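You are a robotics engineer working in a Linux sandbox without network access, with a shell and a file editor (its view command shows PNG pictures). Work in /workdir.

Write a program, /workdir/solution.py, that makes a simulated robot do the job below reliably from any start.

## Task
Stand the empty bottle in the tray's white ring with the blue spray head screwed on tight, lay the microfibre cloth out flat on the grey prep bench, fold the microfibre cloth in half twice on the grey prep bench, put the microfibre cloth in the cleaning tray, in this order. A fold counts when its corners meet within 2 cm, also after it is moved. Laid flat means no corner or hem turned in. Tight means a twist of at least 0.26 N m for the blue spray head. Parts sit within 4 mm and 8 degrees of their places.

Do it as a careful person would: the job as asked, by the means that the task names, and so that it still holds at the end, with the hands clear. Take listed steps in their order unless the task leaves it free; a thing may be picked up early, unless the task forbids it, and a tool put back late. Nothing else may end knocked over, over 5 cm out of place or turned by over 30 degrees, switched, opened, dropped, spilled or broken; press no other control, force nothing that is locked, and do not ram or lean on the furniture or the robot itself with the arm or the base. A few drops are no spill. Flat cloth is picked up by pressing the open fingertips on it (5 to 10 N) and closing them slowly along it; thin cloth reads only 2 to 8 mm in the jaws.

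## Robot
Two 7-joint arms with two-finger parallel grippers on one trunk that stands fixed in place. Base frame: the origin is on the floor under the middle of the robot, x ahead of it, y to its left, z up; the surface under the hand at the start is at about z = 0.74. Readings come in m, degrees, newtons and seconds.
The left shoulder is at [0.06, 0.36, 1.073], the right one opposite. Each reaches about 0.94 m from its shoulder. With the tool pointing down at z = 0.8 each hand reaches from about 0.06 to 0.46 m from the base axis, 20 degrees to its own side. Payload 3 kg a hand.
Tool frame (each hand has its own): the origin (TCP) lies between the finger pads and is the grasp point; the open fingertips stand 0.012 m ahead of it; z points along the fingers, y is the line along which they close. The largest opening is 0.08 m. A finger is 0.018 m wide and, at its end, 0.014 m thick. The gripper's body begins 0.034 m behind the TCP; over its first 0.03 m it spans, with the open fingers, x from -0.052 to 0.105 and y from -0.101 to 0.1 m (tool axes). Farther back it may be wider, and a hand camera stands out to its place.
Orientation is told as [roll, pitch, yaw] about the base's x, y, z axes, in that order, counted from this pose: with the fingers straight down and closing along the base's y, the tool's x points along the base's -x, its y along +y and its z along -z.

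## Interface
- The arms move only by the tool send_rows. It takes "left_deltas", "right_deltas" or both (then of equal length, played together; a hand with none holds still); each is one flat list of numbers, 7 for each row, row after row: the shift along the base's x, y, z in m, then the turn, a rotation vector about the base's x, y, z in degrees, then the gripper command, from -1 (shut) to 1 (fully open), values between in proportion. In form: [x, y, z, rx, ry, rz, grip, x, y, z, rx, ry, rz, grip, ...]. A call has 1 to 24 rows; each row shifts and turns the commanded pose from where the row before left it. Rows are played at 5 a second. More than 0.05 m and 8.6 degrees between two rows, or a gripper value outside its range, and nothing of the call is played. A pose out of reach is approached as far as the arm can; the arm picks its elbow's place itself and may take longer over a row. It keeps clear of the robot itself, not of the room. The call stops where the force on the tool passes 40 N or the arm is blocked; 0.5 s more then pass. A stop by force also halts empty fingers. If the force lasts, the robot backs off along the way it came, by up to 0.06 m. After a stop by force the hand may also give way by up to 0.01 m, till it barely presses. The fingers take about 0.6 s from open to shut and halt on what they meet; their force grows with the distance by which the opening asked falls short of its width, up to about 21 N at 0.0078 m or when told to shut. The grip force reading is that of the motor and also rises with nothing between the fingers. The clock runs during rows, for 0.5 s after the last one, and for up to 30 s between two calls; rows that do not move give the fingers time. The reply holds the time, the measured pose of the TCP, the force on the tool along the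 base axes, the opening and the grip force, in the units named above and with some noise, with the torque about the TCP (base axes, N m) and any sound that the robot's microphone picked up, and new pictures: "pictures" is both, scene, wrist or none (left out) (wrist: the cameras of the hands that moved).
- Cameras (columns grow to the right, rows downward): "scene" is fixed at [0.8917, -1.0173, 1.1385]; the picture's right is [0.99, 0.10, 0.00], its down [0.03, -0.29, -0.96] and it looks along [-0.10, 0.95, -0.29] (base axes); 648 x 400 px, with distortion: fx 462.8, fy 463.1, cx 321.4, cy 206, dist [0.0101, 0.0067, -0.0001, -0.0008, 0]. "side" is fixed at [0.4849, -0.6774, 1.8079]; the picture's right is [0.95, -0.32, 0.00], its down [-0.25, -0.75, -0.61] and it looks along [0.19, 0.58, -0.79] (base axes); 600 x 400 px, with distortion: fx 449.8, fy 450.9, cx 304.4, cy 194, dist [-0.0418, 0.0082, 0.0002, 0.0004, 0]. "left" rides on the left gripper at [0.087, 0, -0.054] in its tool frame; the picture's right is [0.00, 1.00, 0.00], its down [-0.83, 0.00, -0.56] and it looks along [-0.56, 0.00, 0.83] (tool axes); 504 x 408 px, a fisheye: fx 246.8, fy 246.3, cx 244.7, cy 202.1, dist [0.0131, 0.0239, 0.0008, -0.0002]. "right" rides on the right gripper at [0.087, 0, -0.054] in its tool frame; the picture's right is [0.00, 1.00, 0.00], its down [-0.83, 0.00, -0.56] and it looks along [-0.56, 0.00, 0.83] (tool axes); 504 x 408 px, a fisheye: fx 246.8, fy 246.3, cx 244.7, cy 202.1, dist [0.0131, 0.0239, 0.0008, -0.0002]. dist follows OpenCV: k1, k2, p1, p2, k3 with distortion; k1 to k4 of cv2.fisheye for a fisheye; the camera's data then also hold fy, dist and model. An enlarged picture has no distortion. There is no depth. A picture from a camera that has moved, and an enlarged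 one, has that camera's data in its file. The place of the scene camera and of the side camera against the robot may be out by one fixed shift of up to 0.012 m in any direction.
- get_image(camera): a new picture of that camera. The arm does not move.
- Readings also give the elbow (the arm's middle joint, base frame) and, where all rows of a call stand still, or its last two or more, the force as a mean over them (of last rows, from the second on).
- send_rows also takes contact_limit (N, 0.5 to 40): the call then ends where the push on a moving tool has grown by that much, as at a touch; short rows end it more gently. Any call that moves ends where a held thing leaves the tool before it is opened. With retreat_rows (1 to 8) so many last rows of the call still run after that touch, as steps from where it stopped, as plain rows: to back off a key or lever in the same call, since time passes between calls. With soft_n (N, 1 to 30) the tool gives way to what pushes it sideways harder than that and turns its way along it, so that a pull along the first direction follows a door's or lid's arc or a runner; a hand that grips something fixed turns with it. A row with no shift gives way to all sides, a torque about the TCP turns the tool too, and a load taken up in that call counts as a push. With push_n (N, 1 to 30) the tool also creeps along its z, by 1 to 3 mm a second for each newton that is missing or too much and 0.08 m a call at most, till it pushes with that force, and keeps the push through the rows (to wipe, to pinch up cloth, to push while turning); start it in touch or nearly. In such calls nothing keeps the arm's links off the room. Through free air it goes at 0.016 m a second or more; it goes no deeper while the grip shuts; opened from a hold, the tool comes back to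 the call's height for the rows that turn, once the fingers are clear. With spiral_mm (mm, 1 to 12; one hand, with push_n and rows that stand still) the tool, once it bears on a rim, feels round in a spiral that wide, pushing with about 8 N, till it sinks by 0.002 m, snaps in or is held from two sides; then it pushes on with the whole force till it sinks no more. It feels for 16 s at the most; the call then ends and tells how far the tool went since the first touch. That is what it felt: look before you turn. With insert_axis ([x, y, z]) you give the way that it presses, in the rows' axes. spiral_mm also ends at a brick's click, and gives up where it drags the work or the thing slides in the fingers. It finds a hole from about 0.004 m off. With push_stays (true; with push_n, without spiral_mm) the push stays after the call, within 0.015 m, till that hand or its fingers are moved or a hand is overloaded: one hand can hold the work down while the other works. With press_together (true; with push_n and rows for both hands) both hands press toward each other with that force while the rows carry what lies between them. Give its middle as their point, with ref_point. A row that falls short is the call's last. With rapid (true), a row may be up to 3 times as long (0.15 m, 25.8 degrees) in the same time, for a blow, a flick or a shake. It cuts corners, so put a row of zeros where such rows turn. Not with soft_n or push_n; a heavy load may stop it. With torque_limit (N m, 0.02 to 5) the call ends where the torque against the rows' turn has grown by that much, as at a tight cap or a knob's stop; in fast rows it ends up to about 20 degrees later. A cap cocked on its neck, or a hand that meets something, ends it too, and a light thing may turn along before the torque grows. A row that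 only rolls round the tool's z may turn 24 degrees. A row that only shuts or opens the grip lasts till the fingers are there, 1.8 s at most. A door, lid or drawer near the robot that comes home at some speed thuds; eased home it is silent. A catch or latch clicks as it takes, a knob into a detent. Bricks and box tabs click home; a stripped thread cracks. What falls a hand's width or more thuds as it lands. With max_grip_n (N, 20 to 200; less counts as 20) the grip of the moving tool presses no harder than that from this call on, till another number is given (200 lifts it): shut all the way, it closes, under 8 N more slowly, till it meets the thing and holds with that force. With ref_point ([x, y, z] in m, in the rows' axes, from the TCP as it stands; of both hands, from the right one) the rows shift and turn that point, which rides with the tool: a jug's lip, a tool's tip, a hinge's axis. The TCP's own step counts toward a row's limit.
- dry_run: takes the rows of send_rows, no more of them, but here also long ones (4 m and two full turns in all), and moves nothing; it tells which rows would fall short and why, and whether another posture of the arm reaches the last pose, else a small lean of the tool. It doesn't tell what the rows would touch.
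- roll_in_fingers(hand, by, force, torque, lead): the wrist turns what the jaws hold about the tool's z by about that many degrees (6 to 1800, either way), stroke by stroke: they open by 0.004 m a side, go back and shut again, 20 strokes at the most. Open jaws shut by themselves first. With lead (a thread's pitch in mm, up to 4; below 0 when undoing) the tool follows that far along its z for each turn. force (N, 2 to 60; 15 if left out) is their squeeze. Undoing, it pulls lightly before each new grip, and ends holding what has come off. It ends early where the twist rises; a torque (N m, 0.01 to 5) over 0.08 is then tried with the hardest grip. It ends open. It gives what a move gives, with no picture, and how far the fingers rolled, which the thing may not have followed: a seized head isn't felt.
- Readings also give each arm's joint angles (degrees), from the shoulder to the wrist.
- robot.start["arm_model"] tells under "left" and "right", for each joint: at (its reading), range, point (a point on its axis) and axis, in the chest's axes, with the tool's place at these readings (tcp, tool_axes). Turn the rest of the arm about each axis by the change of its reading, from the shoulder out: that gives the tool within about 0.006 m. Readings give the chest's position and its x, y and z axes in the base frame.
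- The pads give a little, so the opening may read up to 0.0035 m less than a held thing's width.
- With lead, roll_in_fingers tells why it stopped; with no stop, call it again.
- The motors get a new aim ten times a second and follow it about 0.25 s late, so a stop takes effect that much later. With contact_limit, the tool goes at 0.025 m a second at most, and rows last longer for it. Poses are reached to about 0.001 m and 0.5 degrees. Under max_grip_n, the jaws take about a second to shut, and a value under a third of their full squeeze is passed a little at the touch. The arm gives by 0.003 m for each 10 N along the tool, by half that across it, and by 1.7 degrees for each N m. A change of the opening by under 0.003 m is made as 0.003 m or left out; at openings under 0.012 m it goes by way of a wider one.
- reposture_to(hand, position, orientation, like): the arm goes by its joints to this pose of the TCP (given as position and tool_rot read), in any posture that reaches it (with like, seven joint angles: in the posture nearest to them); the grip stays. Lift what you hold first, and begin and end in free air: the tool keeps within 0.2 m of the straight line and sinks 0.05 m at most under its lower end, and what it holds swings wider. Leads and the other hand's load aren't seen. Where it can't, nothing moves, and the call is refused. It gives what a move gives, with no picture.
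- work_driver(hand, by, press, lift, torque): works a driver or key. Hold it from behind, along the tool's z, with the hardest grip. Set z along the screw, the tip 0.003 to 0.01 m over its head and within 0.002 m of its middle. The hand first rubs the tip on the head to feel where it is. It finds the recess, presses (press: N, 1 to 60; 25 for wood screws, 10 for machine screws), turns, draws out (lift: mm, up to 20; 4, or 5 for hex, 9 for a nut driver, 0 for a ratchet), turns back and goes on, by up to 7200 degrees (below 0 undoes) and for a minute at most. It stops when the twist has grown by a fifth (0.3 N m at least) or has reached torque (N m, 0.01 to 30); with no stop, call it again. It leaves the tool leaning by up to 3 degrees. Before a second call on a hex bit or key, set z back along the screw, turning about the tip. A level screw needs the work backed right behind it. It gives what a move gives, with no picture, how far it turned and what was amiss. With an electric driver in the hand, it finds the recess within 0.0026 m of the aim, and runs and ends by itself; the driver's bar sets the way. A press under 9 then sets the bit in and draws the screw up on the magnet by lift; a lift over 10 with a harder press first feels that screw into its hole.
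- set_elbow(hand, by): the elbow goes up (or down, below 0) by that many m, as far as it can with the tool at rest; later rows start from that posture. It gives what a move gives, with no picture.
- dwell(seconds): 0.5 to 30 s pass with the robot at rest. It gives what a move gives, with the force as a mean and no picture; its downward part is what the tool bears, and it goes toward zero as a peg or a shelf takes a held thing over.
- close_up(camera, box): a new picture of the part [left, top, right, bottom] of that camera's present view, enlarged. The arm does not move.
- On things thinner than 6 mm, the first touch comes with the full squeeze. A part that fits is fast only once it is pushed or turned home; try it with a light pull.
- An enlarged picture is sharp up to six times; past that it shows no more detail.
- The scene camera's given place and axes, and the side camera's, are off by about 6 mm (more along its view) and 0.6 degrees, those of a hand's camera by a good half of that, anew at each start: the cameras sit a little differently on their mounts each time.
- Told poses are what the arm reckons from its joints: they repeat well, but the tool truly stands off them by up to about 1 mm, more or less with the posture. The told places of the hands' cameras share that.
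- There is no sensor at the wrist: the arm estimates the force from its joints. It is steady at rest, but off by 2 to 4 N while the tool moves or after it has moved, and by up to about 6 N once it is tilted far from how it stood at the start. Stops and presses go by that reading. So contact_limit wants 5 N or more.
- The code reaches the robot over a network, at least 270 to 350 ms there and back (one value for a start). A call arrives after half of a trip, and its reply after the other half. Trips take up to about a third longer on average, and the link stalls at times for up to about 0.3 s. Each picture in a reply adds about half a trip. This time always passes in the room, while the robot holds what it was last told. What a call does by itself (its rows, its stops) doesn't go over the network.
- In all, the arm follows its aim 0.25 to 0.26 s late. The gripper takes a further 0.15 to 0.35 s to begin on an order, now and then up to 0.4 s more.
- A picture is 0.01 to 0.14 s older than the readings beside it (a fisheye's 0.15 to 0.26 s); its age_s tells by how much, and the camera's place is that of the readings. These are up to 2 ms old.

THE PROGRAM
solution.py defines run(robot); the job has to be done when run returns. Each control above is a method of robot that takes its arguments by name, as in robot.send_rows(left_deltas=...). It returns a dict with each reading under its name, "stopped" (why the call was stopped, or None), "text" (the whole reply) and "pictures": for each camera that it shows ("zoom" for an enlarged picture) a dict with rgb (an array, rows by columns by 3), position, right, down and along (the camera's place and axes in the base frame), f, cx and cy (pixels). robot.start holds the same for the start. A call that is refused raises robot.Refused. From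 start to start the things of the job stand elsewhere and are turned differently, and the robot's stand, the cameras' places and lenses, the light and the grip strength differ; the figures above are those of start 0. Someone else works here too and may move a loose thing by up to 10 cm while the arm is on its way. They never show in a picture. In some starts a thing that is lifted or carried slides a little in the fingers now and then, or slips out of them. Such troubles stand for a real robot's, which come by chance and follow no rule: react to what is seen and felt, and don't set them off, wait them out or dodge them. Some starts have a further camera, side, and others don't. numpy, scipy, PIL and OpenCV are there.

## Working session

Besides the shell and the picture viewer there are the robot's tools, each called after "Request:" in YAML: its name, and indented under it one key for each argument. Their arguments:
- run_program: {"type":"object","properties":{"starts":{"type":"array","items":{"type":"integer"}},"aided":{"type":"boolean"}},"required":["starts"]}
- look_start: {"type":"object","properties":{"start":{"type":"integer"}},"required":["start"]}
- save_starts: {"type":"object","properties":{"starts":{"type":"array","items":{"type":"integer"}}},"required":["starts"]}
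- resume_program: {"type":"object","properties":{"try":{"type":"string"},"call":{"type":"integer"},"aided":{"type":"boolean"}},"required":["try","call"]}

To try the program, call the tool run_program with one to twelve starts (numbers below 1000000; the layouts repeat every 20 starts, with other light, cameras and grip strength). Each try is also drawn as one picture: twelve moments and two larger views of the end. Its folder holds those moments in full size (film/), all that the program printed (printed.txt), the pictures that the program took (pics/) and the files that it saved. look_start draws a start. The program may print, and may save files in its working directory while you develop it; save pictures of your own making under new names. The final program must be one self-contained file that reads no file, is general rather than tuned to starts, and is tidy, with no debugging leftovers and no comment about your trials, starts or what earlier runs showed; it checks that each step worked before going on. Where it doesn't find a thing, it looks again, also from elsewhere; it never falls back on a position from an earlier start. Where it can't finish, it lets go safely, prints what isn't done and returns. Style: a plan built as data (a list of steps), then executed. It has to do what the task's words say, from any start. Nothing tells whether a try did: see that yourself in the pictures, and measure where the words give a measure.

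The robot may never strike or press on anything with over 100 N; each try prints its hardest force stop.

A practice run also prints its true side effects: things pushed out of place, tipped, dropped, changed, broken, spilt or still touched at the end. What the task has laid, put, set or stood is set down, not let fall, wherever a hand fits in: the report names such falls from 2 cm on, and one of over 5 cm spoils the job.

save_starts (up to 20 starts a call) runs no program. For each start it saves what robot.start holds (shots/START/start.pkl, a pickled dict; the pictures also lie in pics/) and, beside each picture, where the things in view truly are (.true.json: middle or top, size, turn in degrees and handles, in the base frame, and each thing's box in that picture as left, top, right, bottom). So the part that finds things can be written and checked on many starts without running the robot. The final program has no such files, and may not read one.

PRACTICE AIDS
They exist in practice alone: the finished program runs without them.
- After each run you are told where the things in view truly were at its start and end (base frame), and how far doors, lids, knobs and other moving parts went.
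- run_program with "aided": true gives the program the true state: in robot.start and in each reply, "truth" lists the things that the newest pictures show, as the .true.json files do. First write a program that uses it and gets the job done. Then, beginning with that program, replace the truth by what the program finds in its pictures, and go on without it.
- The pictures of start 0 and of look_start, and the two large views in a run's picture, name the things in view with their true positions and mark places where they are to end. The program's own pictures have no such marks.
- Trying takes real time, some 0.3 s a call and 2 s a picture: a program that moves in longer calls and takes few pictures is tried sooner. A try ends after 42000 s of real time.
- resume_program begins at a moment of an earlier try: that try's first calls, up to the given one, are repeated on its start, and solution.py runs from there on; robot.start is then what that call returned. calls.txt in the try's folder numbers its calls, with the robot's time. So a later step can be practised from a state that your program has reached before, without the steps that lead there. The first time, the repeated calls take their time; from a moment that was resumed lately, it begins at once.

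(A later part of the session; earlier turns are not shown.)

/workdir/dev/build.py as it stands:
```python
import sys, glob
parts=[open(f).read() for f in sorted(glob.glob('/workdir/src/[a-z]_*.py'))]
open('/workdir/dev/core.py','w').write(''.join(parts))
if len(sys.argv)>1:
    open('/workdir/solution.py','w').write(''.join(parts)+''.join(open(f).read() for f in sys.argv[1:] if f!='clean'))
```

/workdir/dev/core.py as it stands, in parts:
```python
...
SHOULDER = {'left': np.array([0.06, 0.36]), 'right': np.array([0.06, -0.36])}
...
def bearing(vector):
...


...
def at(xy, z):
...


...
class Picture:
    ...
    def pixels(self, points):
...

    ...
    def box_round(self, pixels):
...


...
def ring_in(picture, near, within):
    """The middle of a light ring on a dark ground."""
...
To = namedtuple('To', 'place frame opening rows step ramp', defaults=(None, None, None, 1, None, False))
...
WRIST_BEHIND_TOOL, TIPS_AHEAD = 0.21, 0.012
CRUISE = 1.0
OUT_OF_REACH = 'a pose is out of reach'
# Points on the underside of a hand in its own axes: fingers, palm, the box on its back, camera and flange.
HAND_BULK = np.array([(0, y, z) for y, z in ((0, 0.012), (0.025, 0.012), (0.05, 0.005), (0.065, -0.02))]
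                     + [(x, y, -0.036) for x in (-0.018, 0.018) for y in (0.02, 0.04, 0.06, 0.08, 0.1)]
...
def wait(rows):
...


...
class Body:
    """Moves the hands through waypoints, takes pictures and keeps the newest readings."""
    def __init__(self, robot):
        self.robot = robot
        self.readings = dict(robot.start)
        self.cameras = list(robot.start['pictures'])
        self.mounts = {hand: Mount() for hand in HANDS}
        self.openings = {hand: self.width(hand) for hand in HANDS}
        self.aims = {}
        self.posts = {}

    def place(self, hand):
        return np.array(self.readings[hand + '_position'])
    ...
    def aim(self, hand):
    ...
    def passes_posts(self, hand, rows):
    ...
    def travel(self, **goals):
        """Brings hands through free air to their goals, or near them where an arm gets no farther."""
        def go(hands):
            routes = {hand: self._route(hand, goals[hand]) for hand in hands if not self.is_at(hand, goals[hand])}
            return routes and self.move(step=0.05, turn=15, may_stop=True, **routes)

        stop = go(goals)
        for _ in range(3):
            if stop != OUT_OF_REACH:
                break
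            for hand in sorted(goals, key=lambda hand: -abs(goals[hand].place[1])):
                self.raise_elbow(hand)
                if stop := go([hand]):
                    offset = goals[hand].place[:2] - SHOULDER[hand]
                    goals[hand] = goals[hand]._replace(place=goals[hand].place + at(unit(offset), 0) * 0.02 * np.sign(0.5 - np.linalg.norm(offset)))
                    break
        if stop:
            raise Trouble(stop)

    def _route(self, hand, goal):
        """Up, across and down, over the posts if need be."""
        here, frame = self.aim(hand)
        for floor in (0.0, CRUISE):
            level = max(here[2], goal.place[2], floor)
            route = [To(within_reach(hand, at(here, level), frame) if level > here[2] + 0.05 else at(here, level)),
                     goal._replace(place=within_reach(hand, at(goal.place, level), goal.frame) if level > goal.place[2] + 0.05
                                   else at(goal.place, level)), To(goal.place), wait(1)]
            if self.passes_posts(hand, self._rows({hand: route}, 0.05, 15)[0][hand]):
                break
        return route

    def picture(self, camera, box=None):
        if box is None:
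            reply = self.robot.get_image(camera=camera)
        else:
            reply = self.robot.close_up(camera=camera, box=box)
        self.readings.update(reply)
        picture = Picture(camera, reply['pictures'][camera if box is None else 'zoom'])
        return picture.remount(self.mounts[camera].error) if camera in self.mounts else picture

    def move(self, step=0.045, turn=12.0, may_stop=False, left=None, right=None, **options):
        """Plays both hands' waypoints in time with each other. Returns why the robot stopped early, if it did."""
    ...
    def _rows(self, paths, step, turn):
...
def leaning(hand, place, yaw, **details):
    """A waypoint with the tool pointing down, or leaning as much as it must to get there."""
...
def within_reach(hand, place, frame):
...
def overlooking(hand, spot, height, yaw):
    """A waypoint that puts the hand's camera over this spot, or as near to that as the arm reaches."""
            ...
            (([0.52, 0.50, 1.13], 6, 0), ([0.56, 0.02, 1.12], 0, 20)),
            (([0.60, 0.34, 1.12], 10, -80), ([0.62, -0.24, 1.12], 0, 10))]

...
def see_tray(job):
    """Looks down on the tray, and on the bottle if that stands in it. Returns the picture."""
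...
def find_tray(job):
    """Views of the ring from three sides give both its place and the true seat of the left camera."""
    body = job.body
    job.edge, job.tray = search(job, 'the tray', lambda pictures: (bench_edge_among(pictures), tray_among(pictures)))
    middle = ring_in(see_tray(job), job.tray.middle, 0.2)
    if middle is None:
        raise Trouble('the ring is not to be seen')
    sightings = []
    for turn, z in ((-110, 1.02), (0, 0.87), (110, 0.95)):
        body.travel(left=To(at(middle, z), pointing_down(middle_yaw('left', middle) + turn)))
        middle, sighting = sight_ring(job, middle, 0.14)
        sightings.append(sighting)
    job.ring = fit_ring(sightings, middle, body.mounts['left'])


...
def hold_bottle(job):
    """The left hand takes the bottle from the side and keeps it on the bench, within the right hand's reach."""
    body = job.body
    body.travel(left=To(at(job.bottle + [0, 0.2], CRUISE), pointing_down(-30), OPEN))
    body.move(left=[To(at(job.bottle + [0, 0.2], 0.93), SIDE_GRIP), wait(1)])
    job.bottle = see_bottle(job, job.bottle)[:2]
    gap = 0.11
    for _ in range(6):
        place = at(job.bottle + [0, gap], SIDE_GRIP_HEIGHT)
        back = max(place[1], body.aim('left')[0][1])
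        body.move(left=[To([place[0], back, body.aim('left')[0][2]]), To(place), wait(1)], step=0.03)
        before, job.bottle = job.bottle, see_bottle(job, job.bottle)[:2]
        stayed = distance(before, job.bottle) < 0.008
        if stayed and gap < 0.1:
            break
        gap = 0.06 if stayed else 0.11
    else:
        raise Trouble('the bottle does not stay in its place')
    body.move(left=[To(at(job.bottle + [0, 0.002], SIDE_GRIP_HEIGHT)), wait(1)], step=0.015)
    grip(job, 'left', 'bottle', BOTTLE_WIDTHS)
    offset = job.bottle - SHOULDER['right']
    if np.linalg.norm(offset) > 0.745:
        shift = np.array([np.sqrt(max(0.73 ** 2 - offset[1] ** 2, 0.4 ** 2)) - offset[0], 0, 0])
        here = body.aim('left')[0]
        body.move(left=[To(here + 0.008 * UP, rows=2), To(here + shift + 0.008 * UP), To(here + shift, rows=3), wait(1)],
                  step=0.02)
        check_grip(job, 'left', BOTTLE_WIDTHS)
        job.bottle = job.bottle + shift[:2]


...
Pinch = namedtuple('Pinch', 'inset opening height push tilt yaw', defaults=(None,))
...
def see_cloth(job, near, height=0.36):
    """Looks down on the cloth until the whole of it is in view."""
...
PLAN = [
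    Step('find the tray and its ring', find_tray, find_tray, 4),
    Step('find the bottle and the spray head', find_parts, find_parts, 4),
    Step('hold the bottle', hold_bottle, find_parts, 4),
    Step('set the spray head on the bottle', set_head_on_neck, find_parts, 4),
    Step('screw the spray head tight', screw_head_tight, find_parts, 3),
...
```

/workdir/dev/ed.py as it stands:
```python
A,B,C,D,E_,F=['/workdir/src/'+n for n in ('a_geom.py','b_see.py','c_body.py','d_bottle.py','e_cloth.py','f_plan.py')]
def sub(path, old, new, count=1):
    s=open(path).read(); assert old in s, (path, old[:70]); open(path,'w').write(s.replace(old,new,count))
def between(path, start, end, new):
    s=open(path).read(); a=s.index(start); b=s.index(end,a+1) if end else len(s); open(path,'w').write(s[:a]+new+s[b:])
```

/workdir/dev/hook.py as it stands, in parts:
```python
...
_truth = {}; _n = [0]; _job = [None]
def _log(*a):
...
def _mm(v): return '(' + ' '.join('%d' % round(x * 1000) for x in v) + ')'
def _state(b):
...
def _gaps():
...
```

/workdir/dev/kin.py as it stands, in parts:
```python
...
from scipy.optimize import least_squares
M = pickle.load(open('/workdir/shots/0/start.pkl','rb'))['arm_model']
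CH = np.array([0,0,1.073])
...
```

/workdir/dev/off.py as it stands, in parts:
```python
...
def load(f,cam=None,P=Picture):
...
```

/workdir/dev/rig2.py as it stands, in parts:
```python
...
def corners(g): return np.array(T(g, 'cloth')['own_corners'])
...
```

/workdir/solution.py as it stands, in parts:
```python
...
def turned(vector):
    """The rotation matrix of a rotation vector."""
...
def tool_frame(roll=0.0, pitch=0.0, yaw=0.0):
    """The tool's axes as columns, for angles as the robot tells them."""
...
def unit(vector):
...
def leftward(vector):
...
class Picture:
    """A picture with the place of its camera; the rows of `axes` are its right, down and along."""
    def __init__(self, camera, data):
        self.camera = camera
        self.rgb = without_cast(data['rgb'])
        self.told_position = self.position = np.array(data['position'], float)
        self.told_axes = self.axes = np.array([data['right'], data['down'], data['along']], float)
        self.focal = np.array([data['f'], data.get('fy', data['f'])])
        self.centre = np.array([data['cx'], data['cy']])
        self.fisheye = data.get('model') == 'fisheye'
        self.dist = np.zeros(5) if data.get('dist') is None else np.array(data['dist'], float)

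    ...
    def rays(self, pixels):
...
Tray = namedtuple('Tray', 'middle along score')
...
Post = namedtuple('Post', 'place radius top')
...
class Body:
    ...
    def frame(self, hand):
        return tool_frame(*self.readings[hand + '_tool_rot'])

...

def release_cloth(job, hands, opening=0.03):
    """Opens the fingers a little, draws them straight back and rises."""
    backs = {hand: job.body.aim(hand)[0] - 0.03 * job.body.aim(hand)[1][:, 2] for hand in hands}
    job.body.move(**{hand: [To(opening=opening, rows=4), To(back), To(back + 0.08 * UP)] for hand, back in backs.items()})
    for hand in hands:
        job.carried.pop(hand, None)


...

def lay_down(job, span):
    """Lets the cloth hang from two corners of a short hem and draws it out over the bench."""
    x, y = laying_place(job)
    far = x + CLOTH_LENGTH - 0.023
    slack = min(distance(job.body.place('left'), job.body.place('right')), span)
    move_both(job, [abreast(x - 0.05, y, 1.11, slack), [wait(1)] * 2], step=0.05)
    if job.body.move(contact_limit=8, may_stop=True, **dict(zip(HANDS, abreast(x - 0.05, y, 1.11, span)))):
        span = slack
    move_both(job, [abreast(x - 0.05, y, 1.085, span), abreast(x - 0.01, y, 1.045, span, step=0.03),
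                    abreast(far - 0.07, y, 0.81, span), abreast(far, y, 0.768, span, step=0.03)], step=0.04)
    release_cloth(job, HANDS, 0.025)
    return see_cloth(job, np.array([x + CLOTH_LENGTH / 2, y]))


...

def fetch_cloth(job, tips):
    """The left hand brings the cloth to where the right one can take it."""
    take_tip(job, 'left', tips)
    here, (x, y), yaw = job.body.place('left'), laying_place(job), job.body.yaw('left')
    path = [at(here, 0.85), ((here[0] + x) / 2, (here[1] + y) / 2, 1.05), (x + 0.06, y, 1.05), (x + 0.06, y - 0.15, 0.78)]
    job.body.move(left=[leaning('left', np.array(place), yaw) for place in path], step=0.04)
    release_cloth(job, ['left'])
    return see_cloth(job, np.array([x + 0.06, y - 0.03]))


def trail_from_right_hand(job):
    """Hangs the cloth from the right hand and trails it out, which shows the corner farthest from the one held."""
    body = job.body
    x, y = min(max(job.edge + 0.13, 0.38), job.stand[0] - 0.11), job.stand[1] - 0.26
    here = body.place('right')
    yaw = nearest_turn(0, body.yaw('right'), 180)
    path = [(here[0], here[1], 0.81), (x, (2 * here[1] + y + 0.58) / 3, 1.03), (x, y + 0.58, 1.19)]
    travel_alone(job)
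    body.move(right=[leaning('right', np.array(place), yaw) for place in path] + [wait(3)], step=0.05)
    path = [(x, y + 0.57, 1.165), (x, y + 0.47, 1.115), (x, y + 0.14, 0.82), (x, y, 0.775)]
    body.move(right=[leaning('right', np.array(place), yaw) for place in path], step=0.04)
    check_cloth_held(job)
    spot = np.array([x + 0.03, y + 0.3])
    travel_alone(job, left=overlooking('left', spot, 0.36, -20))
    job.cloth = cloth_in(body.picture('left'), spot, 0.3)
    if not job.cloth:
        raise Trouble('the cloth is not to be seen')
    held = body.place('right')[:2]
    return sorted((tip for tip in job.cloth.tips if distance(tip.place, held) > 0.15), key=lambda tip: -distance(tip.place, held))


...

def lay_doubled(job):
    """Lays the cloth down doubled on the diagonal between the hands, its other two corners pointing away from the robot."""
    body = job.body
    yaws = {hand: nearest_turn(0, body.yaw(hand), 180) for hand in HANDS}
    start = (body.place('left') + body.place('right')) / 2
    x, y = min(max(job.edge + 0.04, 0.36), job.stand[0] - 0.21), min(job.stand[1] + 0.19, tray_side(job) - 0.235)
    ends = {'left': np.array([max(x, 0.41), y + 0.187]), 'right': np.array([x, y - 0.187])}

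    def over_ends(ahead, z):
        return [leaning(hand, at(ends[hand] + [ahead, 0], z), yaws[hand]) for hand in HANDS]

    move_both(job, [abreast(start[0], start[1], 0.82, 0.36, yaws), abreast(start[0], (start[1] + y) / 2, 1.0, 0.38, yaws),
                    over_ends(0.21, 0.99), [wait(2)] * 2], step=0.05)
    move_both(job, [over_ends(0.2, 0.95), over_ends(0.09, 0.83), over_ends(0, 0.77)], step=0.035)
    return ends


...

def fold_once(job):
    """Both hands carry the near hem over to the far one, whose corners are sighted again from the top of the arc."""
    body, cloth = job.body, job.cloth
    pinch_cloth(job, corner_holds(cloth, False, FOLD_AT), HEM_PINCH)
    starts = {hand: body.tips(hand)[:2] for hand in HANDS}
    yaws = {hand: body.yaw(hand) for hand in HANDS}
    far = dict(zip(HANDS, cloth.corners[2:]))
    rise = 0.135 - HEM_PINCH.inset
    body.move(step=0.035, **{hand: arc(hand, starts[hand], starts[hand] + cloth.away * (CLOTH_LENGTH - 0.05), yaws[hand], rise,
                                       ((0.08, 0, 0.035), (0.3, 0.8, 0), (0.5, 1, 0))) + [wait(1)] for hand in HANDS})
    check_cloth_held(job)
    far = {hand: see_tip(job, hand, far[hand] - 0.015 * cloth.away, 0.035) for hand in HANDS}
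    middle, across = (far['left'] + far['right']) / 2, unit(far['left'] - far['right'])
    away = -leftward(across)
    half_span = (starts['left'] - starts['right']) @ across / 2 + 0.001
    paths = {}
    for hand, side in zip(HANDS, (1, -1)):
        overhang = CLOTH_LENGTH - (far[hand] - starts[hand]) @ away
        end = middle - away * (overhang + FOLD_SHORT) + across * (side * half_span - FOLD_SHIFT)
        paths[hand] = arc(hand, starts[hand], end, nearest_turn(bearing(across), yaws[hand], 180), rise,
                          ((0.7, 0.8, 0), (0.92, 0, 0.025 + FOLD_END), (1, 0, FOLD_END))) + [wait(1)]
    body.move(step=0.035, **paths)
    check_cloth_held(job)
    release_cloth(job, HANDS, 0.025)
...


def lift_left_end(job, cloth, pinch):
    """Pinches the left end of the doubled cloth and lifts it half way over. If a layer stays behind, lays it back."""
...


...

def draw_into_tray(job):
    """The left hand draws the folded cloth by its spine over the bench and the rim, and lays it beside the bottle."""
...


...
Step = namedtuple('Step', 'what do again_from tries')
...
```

View /workdir/view/m.png

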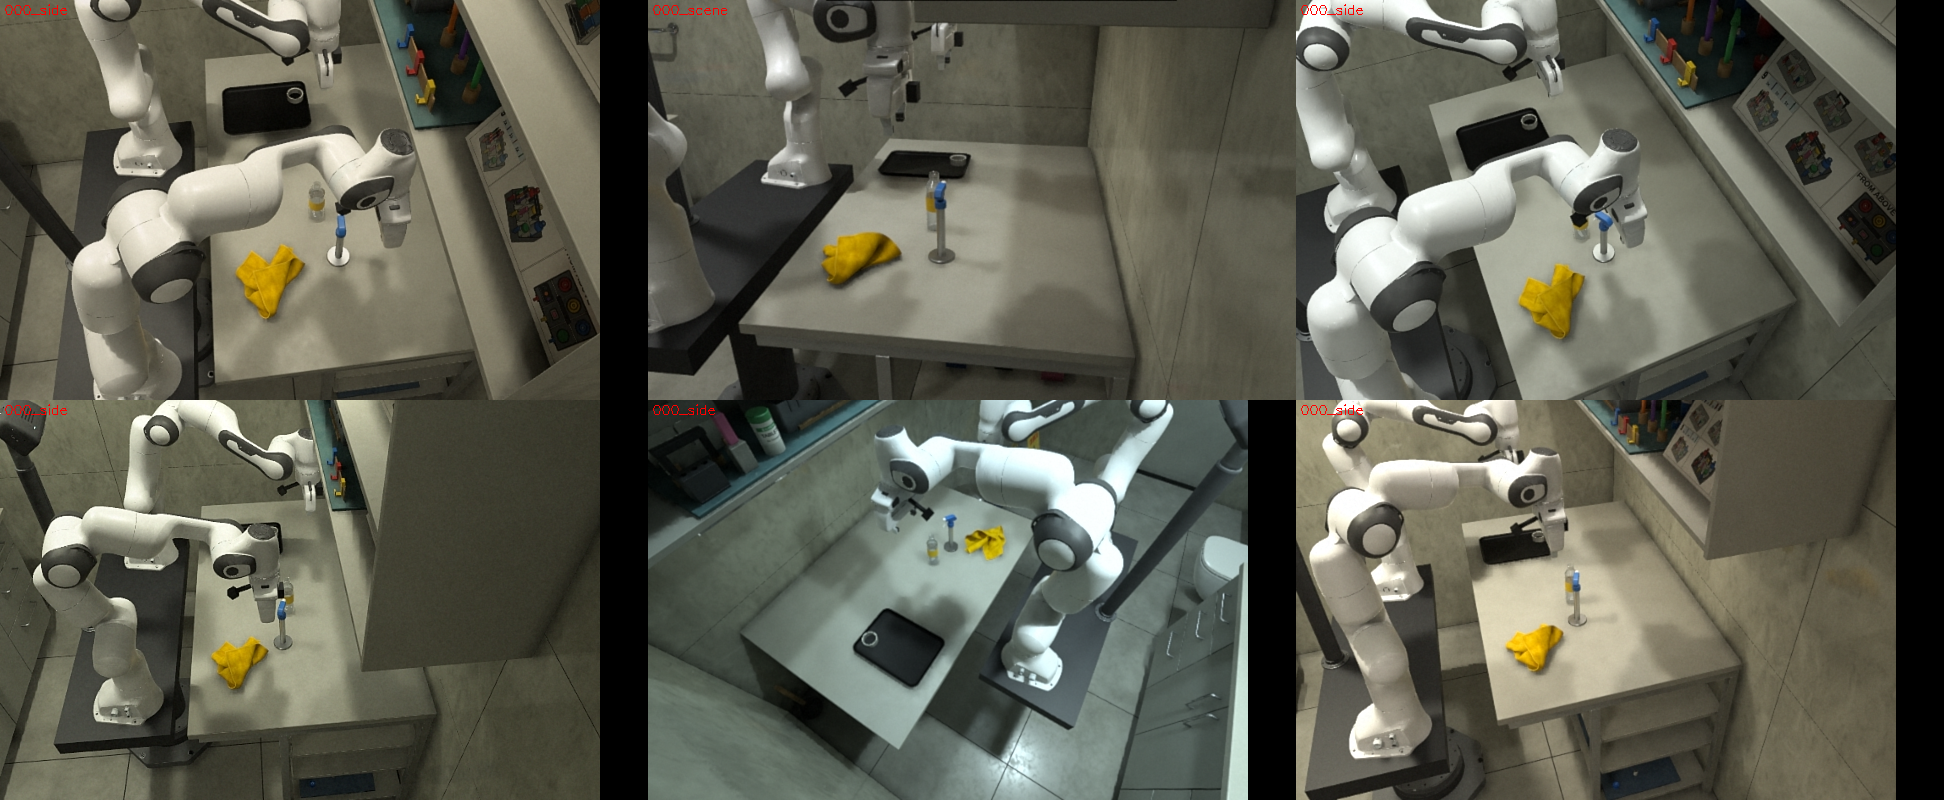

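```bash
cd /workdir; cat > /tmp/e1.py <<'E'
import sys; sys.path.insert(0,'/workdir/dev')
from ed import *
sub(C,"CRUISE = 1.0\n","CRUISE = 1.0\n# A wall shelf hangs over the back of the bench, this far behind its near edge.\nSHELF_FROM_EDGE, SHELF_UNDERSIDE = 0.455, 1.385\n")
sub(C,"        self.posts = {}\n","        self.posts = {}\n        self.shelf = np.inf\n")
sub(C,"        stop = go(goals)\n","        goals = {hand: self.clear_of_shelf(goal) for hand, goal in goals.items()}\n        stop = go(goals)\n")
between(C,"    def _route(self","    def picture(",'''    def clear_of_shelf(self, goal):
        """The waypoint, drawn back if the wrist would reach the shelf there."""
        top = goal.place - 0.39 * goal.frame[:, 2]
        excess = max(top[0] + 0.05 - self.shelf, 0) * (top[2] + 0.015 > SHELF_UNDERSIDE)
        return goal._replace(place=goal.place - [excess, 0, 0])

    def _route(self, hand, goal):
        """Up, across and down, over the posts if need be."""
        def above(place, frame, level):
            raised = at(place, max(level, place[2]))
            return self.clear_of_shelf(To(within_reach(hand, raised, frame), frame)).place if level > place[2] + 0.05 else raised

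        here, frame = self.aim(hand)
        for floor in (0.0, CRUISE):
            level = max(here[2], goal.place[2], floor)
            route = [To(above(here, frame, min(level, CRUISE + 0.03))), goal._replace(place=above(goal.place, goal.frame, level)),
                     To(goal.place), wait(1)]
            if self.passes_posts(hand, self._rows({hand: route}, 0.05, 15)[0][hand]):
                break
        return route

''')
sub(D,"    middle = ring_in(see_tray(job)","    body.shelf = job.edge + SHELF_FROM_EDGE\n    middle = ring_in(see_tray(job)")
sub(D,'''    offset = job.bottle - SHOULDER['right']
    if np.linalg.norm(offset) > 0.745:
        shift = np.array([np.sqrt(max(0.73 ** 2 - offset[1] ** 2, 0.4 ** 2)) - offset[0], 0, 0])
''','''    offset = job.bottle - SHOULDER['right']
    shift = np.array([min(np.sqrt(max(0.73 ** 2 - offset[1] ** 2, 0.4 ** 2)) - offset[0], body.shelf - 0.07 - job.bottle[0]), 0, 0])
    if shift[0] < -0.015:
''')
sub(D,"(([0.60, 0.34, 1.12], 10, -80), ([0.62, -0.24, 1.12], 0, 10))]","(([0.58, 0.34, 1.12], 10, -80), ([0.58, -0.24, 1.12], 0, 10))]")
E
python /tmp/e1.py
cat > dev/x3.py <<'E'

# ================= parallel experiment
def _rel(job, tag):
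    _state(job.body); c = np.array(_truth['microfibre cloth']['own_corners']); c[:, 2] -= .74
    h, d = _gaps(); away, across = job.cloth.away, job.cloth.across
    if away[0] < 0.7: away, across = np.array([1., 0]), np.array([0, 1.])
    R = np.array([[*away, 0], [*across, 0], [0, 0, 1]]); c = c[_order[0]] @ R.T
    if tag.startswith('f1'): s = ' '.join(_mm([*(c[a] - c[b])[:2], c[a][2], c[b][2]]) for a, b in ((1, 0), (3, 2)))
    else: s = 'z%d ' % round(c[0][2] * 1000) + ' '.join(_mm([*(c[a] - c[0])[:2], c[a][2]]) for a in (1, 3, 2)) + ' xy %d 3d %d' % (h.max(), d.max())
    _log('##', tag, 't%d' % job.body.readings['time'], s, 'top%d' % (_truth['microfibre cloth']['top_z'] * 1000 - 740), 'd%.0f b%.0f a%.0f' % (job.cloth.depth * 1000, job.cloth.breadth * 1000, bearing(job.cloth.away)))
_order = [None]; _cycle = [0]
def _note_order(job):
    _state(job.body); c = np.array(_truth['microfibre cloth']['own_corners'])[:, :2]
    _order[0] = [int(np.argmin(np.linalg.norm(c - job.cloth.corners[k], axis=1))) for k in (3, 1, 2, 0)]   # far right, near right, far left, near left
def _zoom(job, hand, point, half):
    p = job.body.picture(hand); job.body.picture(hand, p.box_round(p.pixels(np.array([point + d for d in ([half, half, 0], [-half, -half, 0], [half, -half, 0], [-half, half, 0])]))))
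def _views(job, k, ways):
    corner = job.cloth.box[k] + 0.01 * ((job.cloth.across if k % 2 else -job.cloth.across) - job.cloth.away)
    for d, h, yaw in ways:
        with suppress(Trouble):
            job.body.travel(left=overlooking('left', corner + d, h, yaw)); _zoom(job, 'left', at(corner, 0.75), 0.035)
def _around(i, before, tag, after=lambda job: 0):
    s = PLAN[i]
    def _do(job):
        before(job)
        try: s.do(job)
        except Exception: _rel(job, tag + ' FAILED'); raise
        _rel(job, tag); after(job)
    PLAN[i] = s._replace(do=_do)
def _b1(job):
    v = _variant(_cycle[0]); _cycle[0] += 1
    _note_order(job); _log('## flat t%d' % job.body.readings['time'], _truth['microfibre cloth']['lies_open'], v)
_slide = slide_beside_tray
def slide_beside_tray(job):
    _slide(job); _rel(job, 'slid')
def _a1(job):
    _views(job, 3, [((0, 0), 0.22, -90)]); _views(job, 2, [((0, 0), 0.22, -90)])
def _a2(job):
    _views(job, 3, [((0, 0), 0.22, -90)])
    if _cycle[0] % 2 == _S % 2: return
    b, c = job.body, job.cloth
    for by, tw in [((0.008, 0), (-0.008, 0)), ((0, 6), (0, -6)), ((-0.008, 0), (0.008, 0))][_S // 2 % 3]:
        spot = c.box[2] - 0.06 * c.away - 0.022 * c.across
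        with suppress(Trouble):
            b.travel(left=leaning('left', at(spot, 0.83), 0, opening=0.0))
            b.move(left=[To(at(spot, 0.80)), To(at(spot, 0.775), rows=2), wait(2), To(at(spot + by * c.across + tw / 750 * c.away, 0.775), rows=2), wait(2), To(at(spot + by * c.across + tw / 750 * c.away, 0.85))])
            b.picture('left'); _rel(job, 'rolled y%d x%d' % (by * 1000, tw / .75))
    see_cloth(job, c.middle, 0.28)
def _a3(job):
    _views(job, 3, [((-0.02, -0.02), 0.24, -20)])
_i = len(PLAN) - 4
_around(_i, _b1, 'f1', _a1); _around(_i + 1, lambda job: 0, 'f2', _a2); _around(_i + 2, lambda job: 0, 'tray', _a3)
PLAN[-1:-1] = PLAN[_i - 1:-1] * (_CYCLES - 1)
_mv0 = Body.move
class _Late(BaseException): pass
def _mv1(self, *a, **k):
    if self.readings['time'] > _CAP: raise _Late
    return _mv0(self, *a, **k)
Body.move = _mv1
_run = run
def run(robot):
    try: _run(robot)
    except _Late: print('time cap')
E
cat > dev/v.py <<'E'

_CAP, _CYCLES = 740, 2
def _variant(n):
    global HEM_PINCH, FOLD_END, FOLD_SHORT, FOLD_SHIFT, EDGE_PINCH, REFOLD_TILT, STOW_HEIGHT
    v = ((_S // 2 + n) % 2, (_S // 4 + n) % 3, (_S + n) % 2)
    HEM_PINCH, FOLD_END, FOLD_SHORT, FOLD_SHIFT = [(Pinch(0.008, 0.04, 0.757, 6, 3), 0.01, -0.0015, 0.010), (Pinch(0.025, 0.038, 0.757, 7, 0), 0.018, 0.013, 0.008)][v[0]]
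    EDGE_PINCH, REFOLD_TILT = [(Pinch(0.012, 0.046, 0.757, 8, 10, -180), 25), (Pinch(0.012, 0.046, 0.757, 8, 10, -180), 0), (Pinch(0.012, 0.046, 0.757, 8, 7, -180), 25)][v[1]]
    STOW_HEIGHT = [0.805, 0.825][v[2]]
    return v
E
python dev/build.py dev/hook.py dev/v.py dev/x3.py; python dev/mock.py; cat dev/mock.py | head -40
```

```text
undefined set()
unused set()
"""A kinematic stand-in for the robot, to catch slips of the pen: replays poses, returns old pictures."""
import sys, ast, builtins
src=open('/workdir/solution.py').read(); tree=ast.parse(src)
names={n.id for n in ast.walk(tree) if isinstance(n,ast.Name) and isinstance(n.ctx,ast.Store)}|{n.name for n in ast.walk(tree) if isinstance(n,(ast.FunctionDef,ast.ClassDef))}|{a.arg for n in ast.walk(tree) if isinstance(n,ast.arguments) for a in n.args+n.kwonlyargs+[x for x in (n.vararg,n.kwarg) if x]}|{(a.asname or a.name).split('.')[0] for n in ast.walk(tree) if isinstance(n,(ast.Import,ast.ImportFrom)) for a in n.names}|{n.name for n in ast.walk(tree) if isinstance(n,ast.ExceptHandler)}
used={n.id for n in ast.walk(tree) if isinstance(n,ast.Name) and isinstance(n.ctx,ast.Load)}
print('undefined', used-names-set(dir(builtins))-{'__file__'})
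top={t.id for n in tree.body if isinstance(n,ast.Assign) for x in n.targets for t in ast.walk(x) if isinstance(t,ast.Name)}|{n.name for n in tree.body if isinstance(n,(ast.FunctionDef,ast.ClassDef))}
print('unused', top-used)
```

```bash
cd /workdir; cat > dev/fake.py <<'E'
"""Kinematic stand-in with drawn pictures: runs the cloth part of solution.py to catch slips of the pen."""
import sys, pickle, traceback, os, numpy as np, cv2, importlib.util
os.makedirs('/tmp/fake_start%s' % sys.argv[1], exist_ok=True); os.chdir('/tmp/fake_start%s' % sys.argv[1]); open('log.txt', 'w')
spec = importlib.util.spec_from_file_location('sol', '/workdir/solution.py'); S = importlib.util.module_from_spec(spec); spec.loader.exec_module(S)
from scipy.spatial.transform import Rotation as Rot
st = pickle.load(open('/workdir/shots/0/start.pkl', 'rb'))
x0, by = [(0.22, 0.25), (0.37, 0.1), (0.27, 0.15), (0.32, 0.2)][int(sys.argv[1]) % 4]
TR = np.array([x0 + .205, by + .31]); RING = TR + [.108, .04]
def rect(x, y, d, b): return np.array([[x, y - b / 2], [x + d, y - b / 2], [x + d, y + b / 2], [x, y + b / 2]])
class R:
    class Refused(Exception): pass
    def __init__(s):
        s.start = st; s.r = {k: v for k, v in st.items() if k != 'pictures'}; s.r['stopped'] = None; s.r['text'] = ''
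        s.p = {h: np.array(st[h + '_position']) for h in S.HANDS}; s.f = {h: S.tool_frame(*st[h + '_tool_rot']) for h in S.HANDS}
        s.poly = np.array([[x0 + .05, by - .36], [x0 + .2, by - .33], [x0 + .21, by - .24], [x0 + .07, by - .2]])
    def reply(s):
        for h in S.HANDS:
            s.r[h + '_position'] = s.p[h].tolist(); s.r[h + '_tool_rot'] = Rot.from_matrix(s.f[h] @ np.diag([-1., 1, -1])).as_euler('xyz', degrees=True).tolist()
            s.r[h + '_elbow'] = np.array([*S.SHOULDER[h], 1.4])
        s.r['truth'] = [dict(name='microfibre cloth', own_corners=[[*c, .745] for c in s.poly[:4]], lies_open=1, top_z=.75)]
        return dict(s.r)
    def send_rows(s, left_deltas=None, right_deltas=None, **o):
        for h, d in (('left', left_deltas), ('right', right_deltas)):
            for row in np.reshape(d or [], (-1, 7)):
                k = 3 if o.get('rapid') else 1; assert np.linalg.norm(row[:3]) <= .05 * k and np.linalg.norm(row[3:6]) <= 8.6 * k and abs(row[6]) <= 1, row
                s.p[h] = s.p[h] + row[:3]; s.f[h] = S.turned(row[3:6]) @ s.f[h]; s.r[h + '_width'] = max(.003, (row[6] + 1) * .04)
                assert s.p[h][2] > 0.75, s.p[h]
        s.r['time'] += len(left_deltas or right_deltas) / 35 + .9
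        n = [f.name for f in traceback.extract_stack()]; l, r = s.p['left'][:2], s.p['right'][:2]
        if n[-2] != 'move' and 'move' not in n: return s.reply()
        if 'travel' in n: pass
        elif 'trail_from_right_hand' in n: s.poly = r + np.array([[0, -.02], [.08, .17], [0.0, .385], [-.07, .2]])
        elif 'lay_doubled' in n: u = S.unit(l - r); v = -S.leftward(u); s.poly = np.array([r - .015 * u, r + .14 * u + .17 * v, (l + r) / 2 + .14 * v, l - .14 * u + .17 * v, l + .015 * u])
        elif 'lay_down' in n and 'release_cloth' in n: s.poly = rect(l[0] - .31, (l[1] + r[1]) / 2, .333, .254)
        elif 'fold_once' in n and 'release_cloth' in n: s.poly = rect(s.poly[1][0] - .17, s.poly[:, 1].mean(), .17, .254)
        elif 'lift_left_end' in n and s.p['left'][2] > .84 and np.ptp(s.poly[:, 1]) > .2: s.poly = rect(s.poly[0][0], s.poly[0][1] + .068, .17, .136)
        elif 'slide_beside_tray' in n: s.poly = rect(l[0] - .085, l[1] + .015, .17, .136)
        elif 'draw_into_tray' in n and 'release_cloth' in n: s.poly = rect(TR[0] - .107, TR[1], .175, .14)
        elif 'fetch_cloth' in n and 'release_cloth' in n: s.poly = rect(l[0] - .05, l[1] + .05, .1, .16)
        return s.reply()
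    def set_elbow(s, **k): return s.reply()
    def pic(s, camera):
        d = dict(st['pictures'][camera])
        if camera in S.HANDS:
            f = s.f[camera]; d['position'] = s.p[camera] + f @ S.CAMERA_ON_TOOL
            d['right'], d['down'], d['along'] = f @ [0, 1, 0], f @ S.unit([-.83, 0, -.56]), f @ S.unit([-.56, 0, .83])
        return d
    def draw(s, d, camera):
        p = S.Picture(camera, d); im = np.full(d['rgb'].shape, 150, np.uint8)
        def fill(poly, z, c):
            pts = np.concatenate([np.linspace(a, b, 20) for a, b in zip(poly, np.roll(poly, -1, 0))]); cv2.fillPoly(im, [(p.pixels(np.c_[pts, np.full(len(pts), z)]) * 16).clip(-1e6, 1e6).astype(np.int32)], c, cv2.LINE_AA, 4)
        fill(rect(TR[0] - .15, TR[1], .3, .22), .766, (20, 20, 20)); fill(s.poly, .743, (200, 150, 0)); fill(rect(RING[0] - .02, RING[1], .04, .02), .932, (30, 80, 200))
        d['rgb'] = im; return d
    def get_image(s, camera): return dict(s.reply(), pictures={camera: s.draw(s.pic(camera), camera)})
    def close_up(s, camera, box):
        d = s.pic(camera); p = S.Picture(camera, d); c = np.array([box[0] + box[2], box[1] + box[3]]) / 2; al = p.rays(c); ri = S.unit(np.cross(p.axes[1], al))
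        d.update(along=al, right=ri, down=np.cross(al, ri), f=d['f'] * 500 / (box[2] - box[0]), cx=250, cy=250, model=None, dist=None, rgb=np.zeros((500, 500, 3), np.uint8)); d['fy'] = d['f']
        return dict(s.reply(), pictures={'zoom': s.draw(d, camera)})
def ready(job):
    job.edge, job.tray, job.ring, job.stand = x0, S.Tray(TR, np.array([1., 0]), 1), RING, np.array([x0 + .34, by - .27]); job.body.shelf = x0 + .455
    job.body.posts.update(stand=S.Post(job.stand, .012, .892), bottle=S.Post(RING, .04, .945))
S.PLAN[:6] = [S.Step('ready', ready, ready, 1)]
r = R(); S.run(r); print('t', r.r['time'])
E
for i in 0 1 2 3; do timeout 280 python dev/fake.py $i 2>&1 | tail -8; done
```

```text
fold_again t124 xy 217 3d 217
stow_cloth t173 xy 224 3d 224
flat t272 open 1
fold1 [170 170] 170.0
fold_again t317 xy 217 3d 217
stow_cloth t354 xy 224 3d 224
Done.
t 359.8999999999999
fold_again t118 xy 217 3d 217
stow_cloth t152 xy 224 3d 224
flat t250 open 1
fold1 [170 170] 170.0
fold_again t293 xy 217 3d 217
stow_cloth t341 xy 224 3d 224
Done.
t 348.1000000000001
fold_again t118 xy 217 3d 217
stow_cloth t168 xy 224 3d 224
flat t266 open 1
fold1 [170 170] 170.0
fold_again t310 xy 217 3d 217
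stow_cloth t346 xy 224 3d 224
Done.
t 352.7
fold_again t119 xy 217 3d 217
stow_cloth t154 xy 224 3d 224
flat t252 open 1
fold1 [170 170] 170.0
fold_again t297 xy 217 3d 217
stow_cloth t346 xy 224 3d 224
Done.
t 352.50000000000006
```

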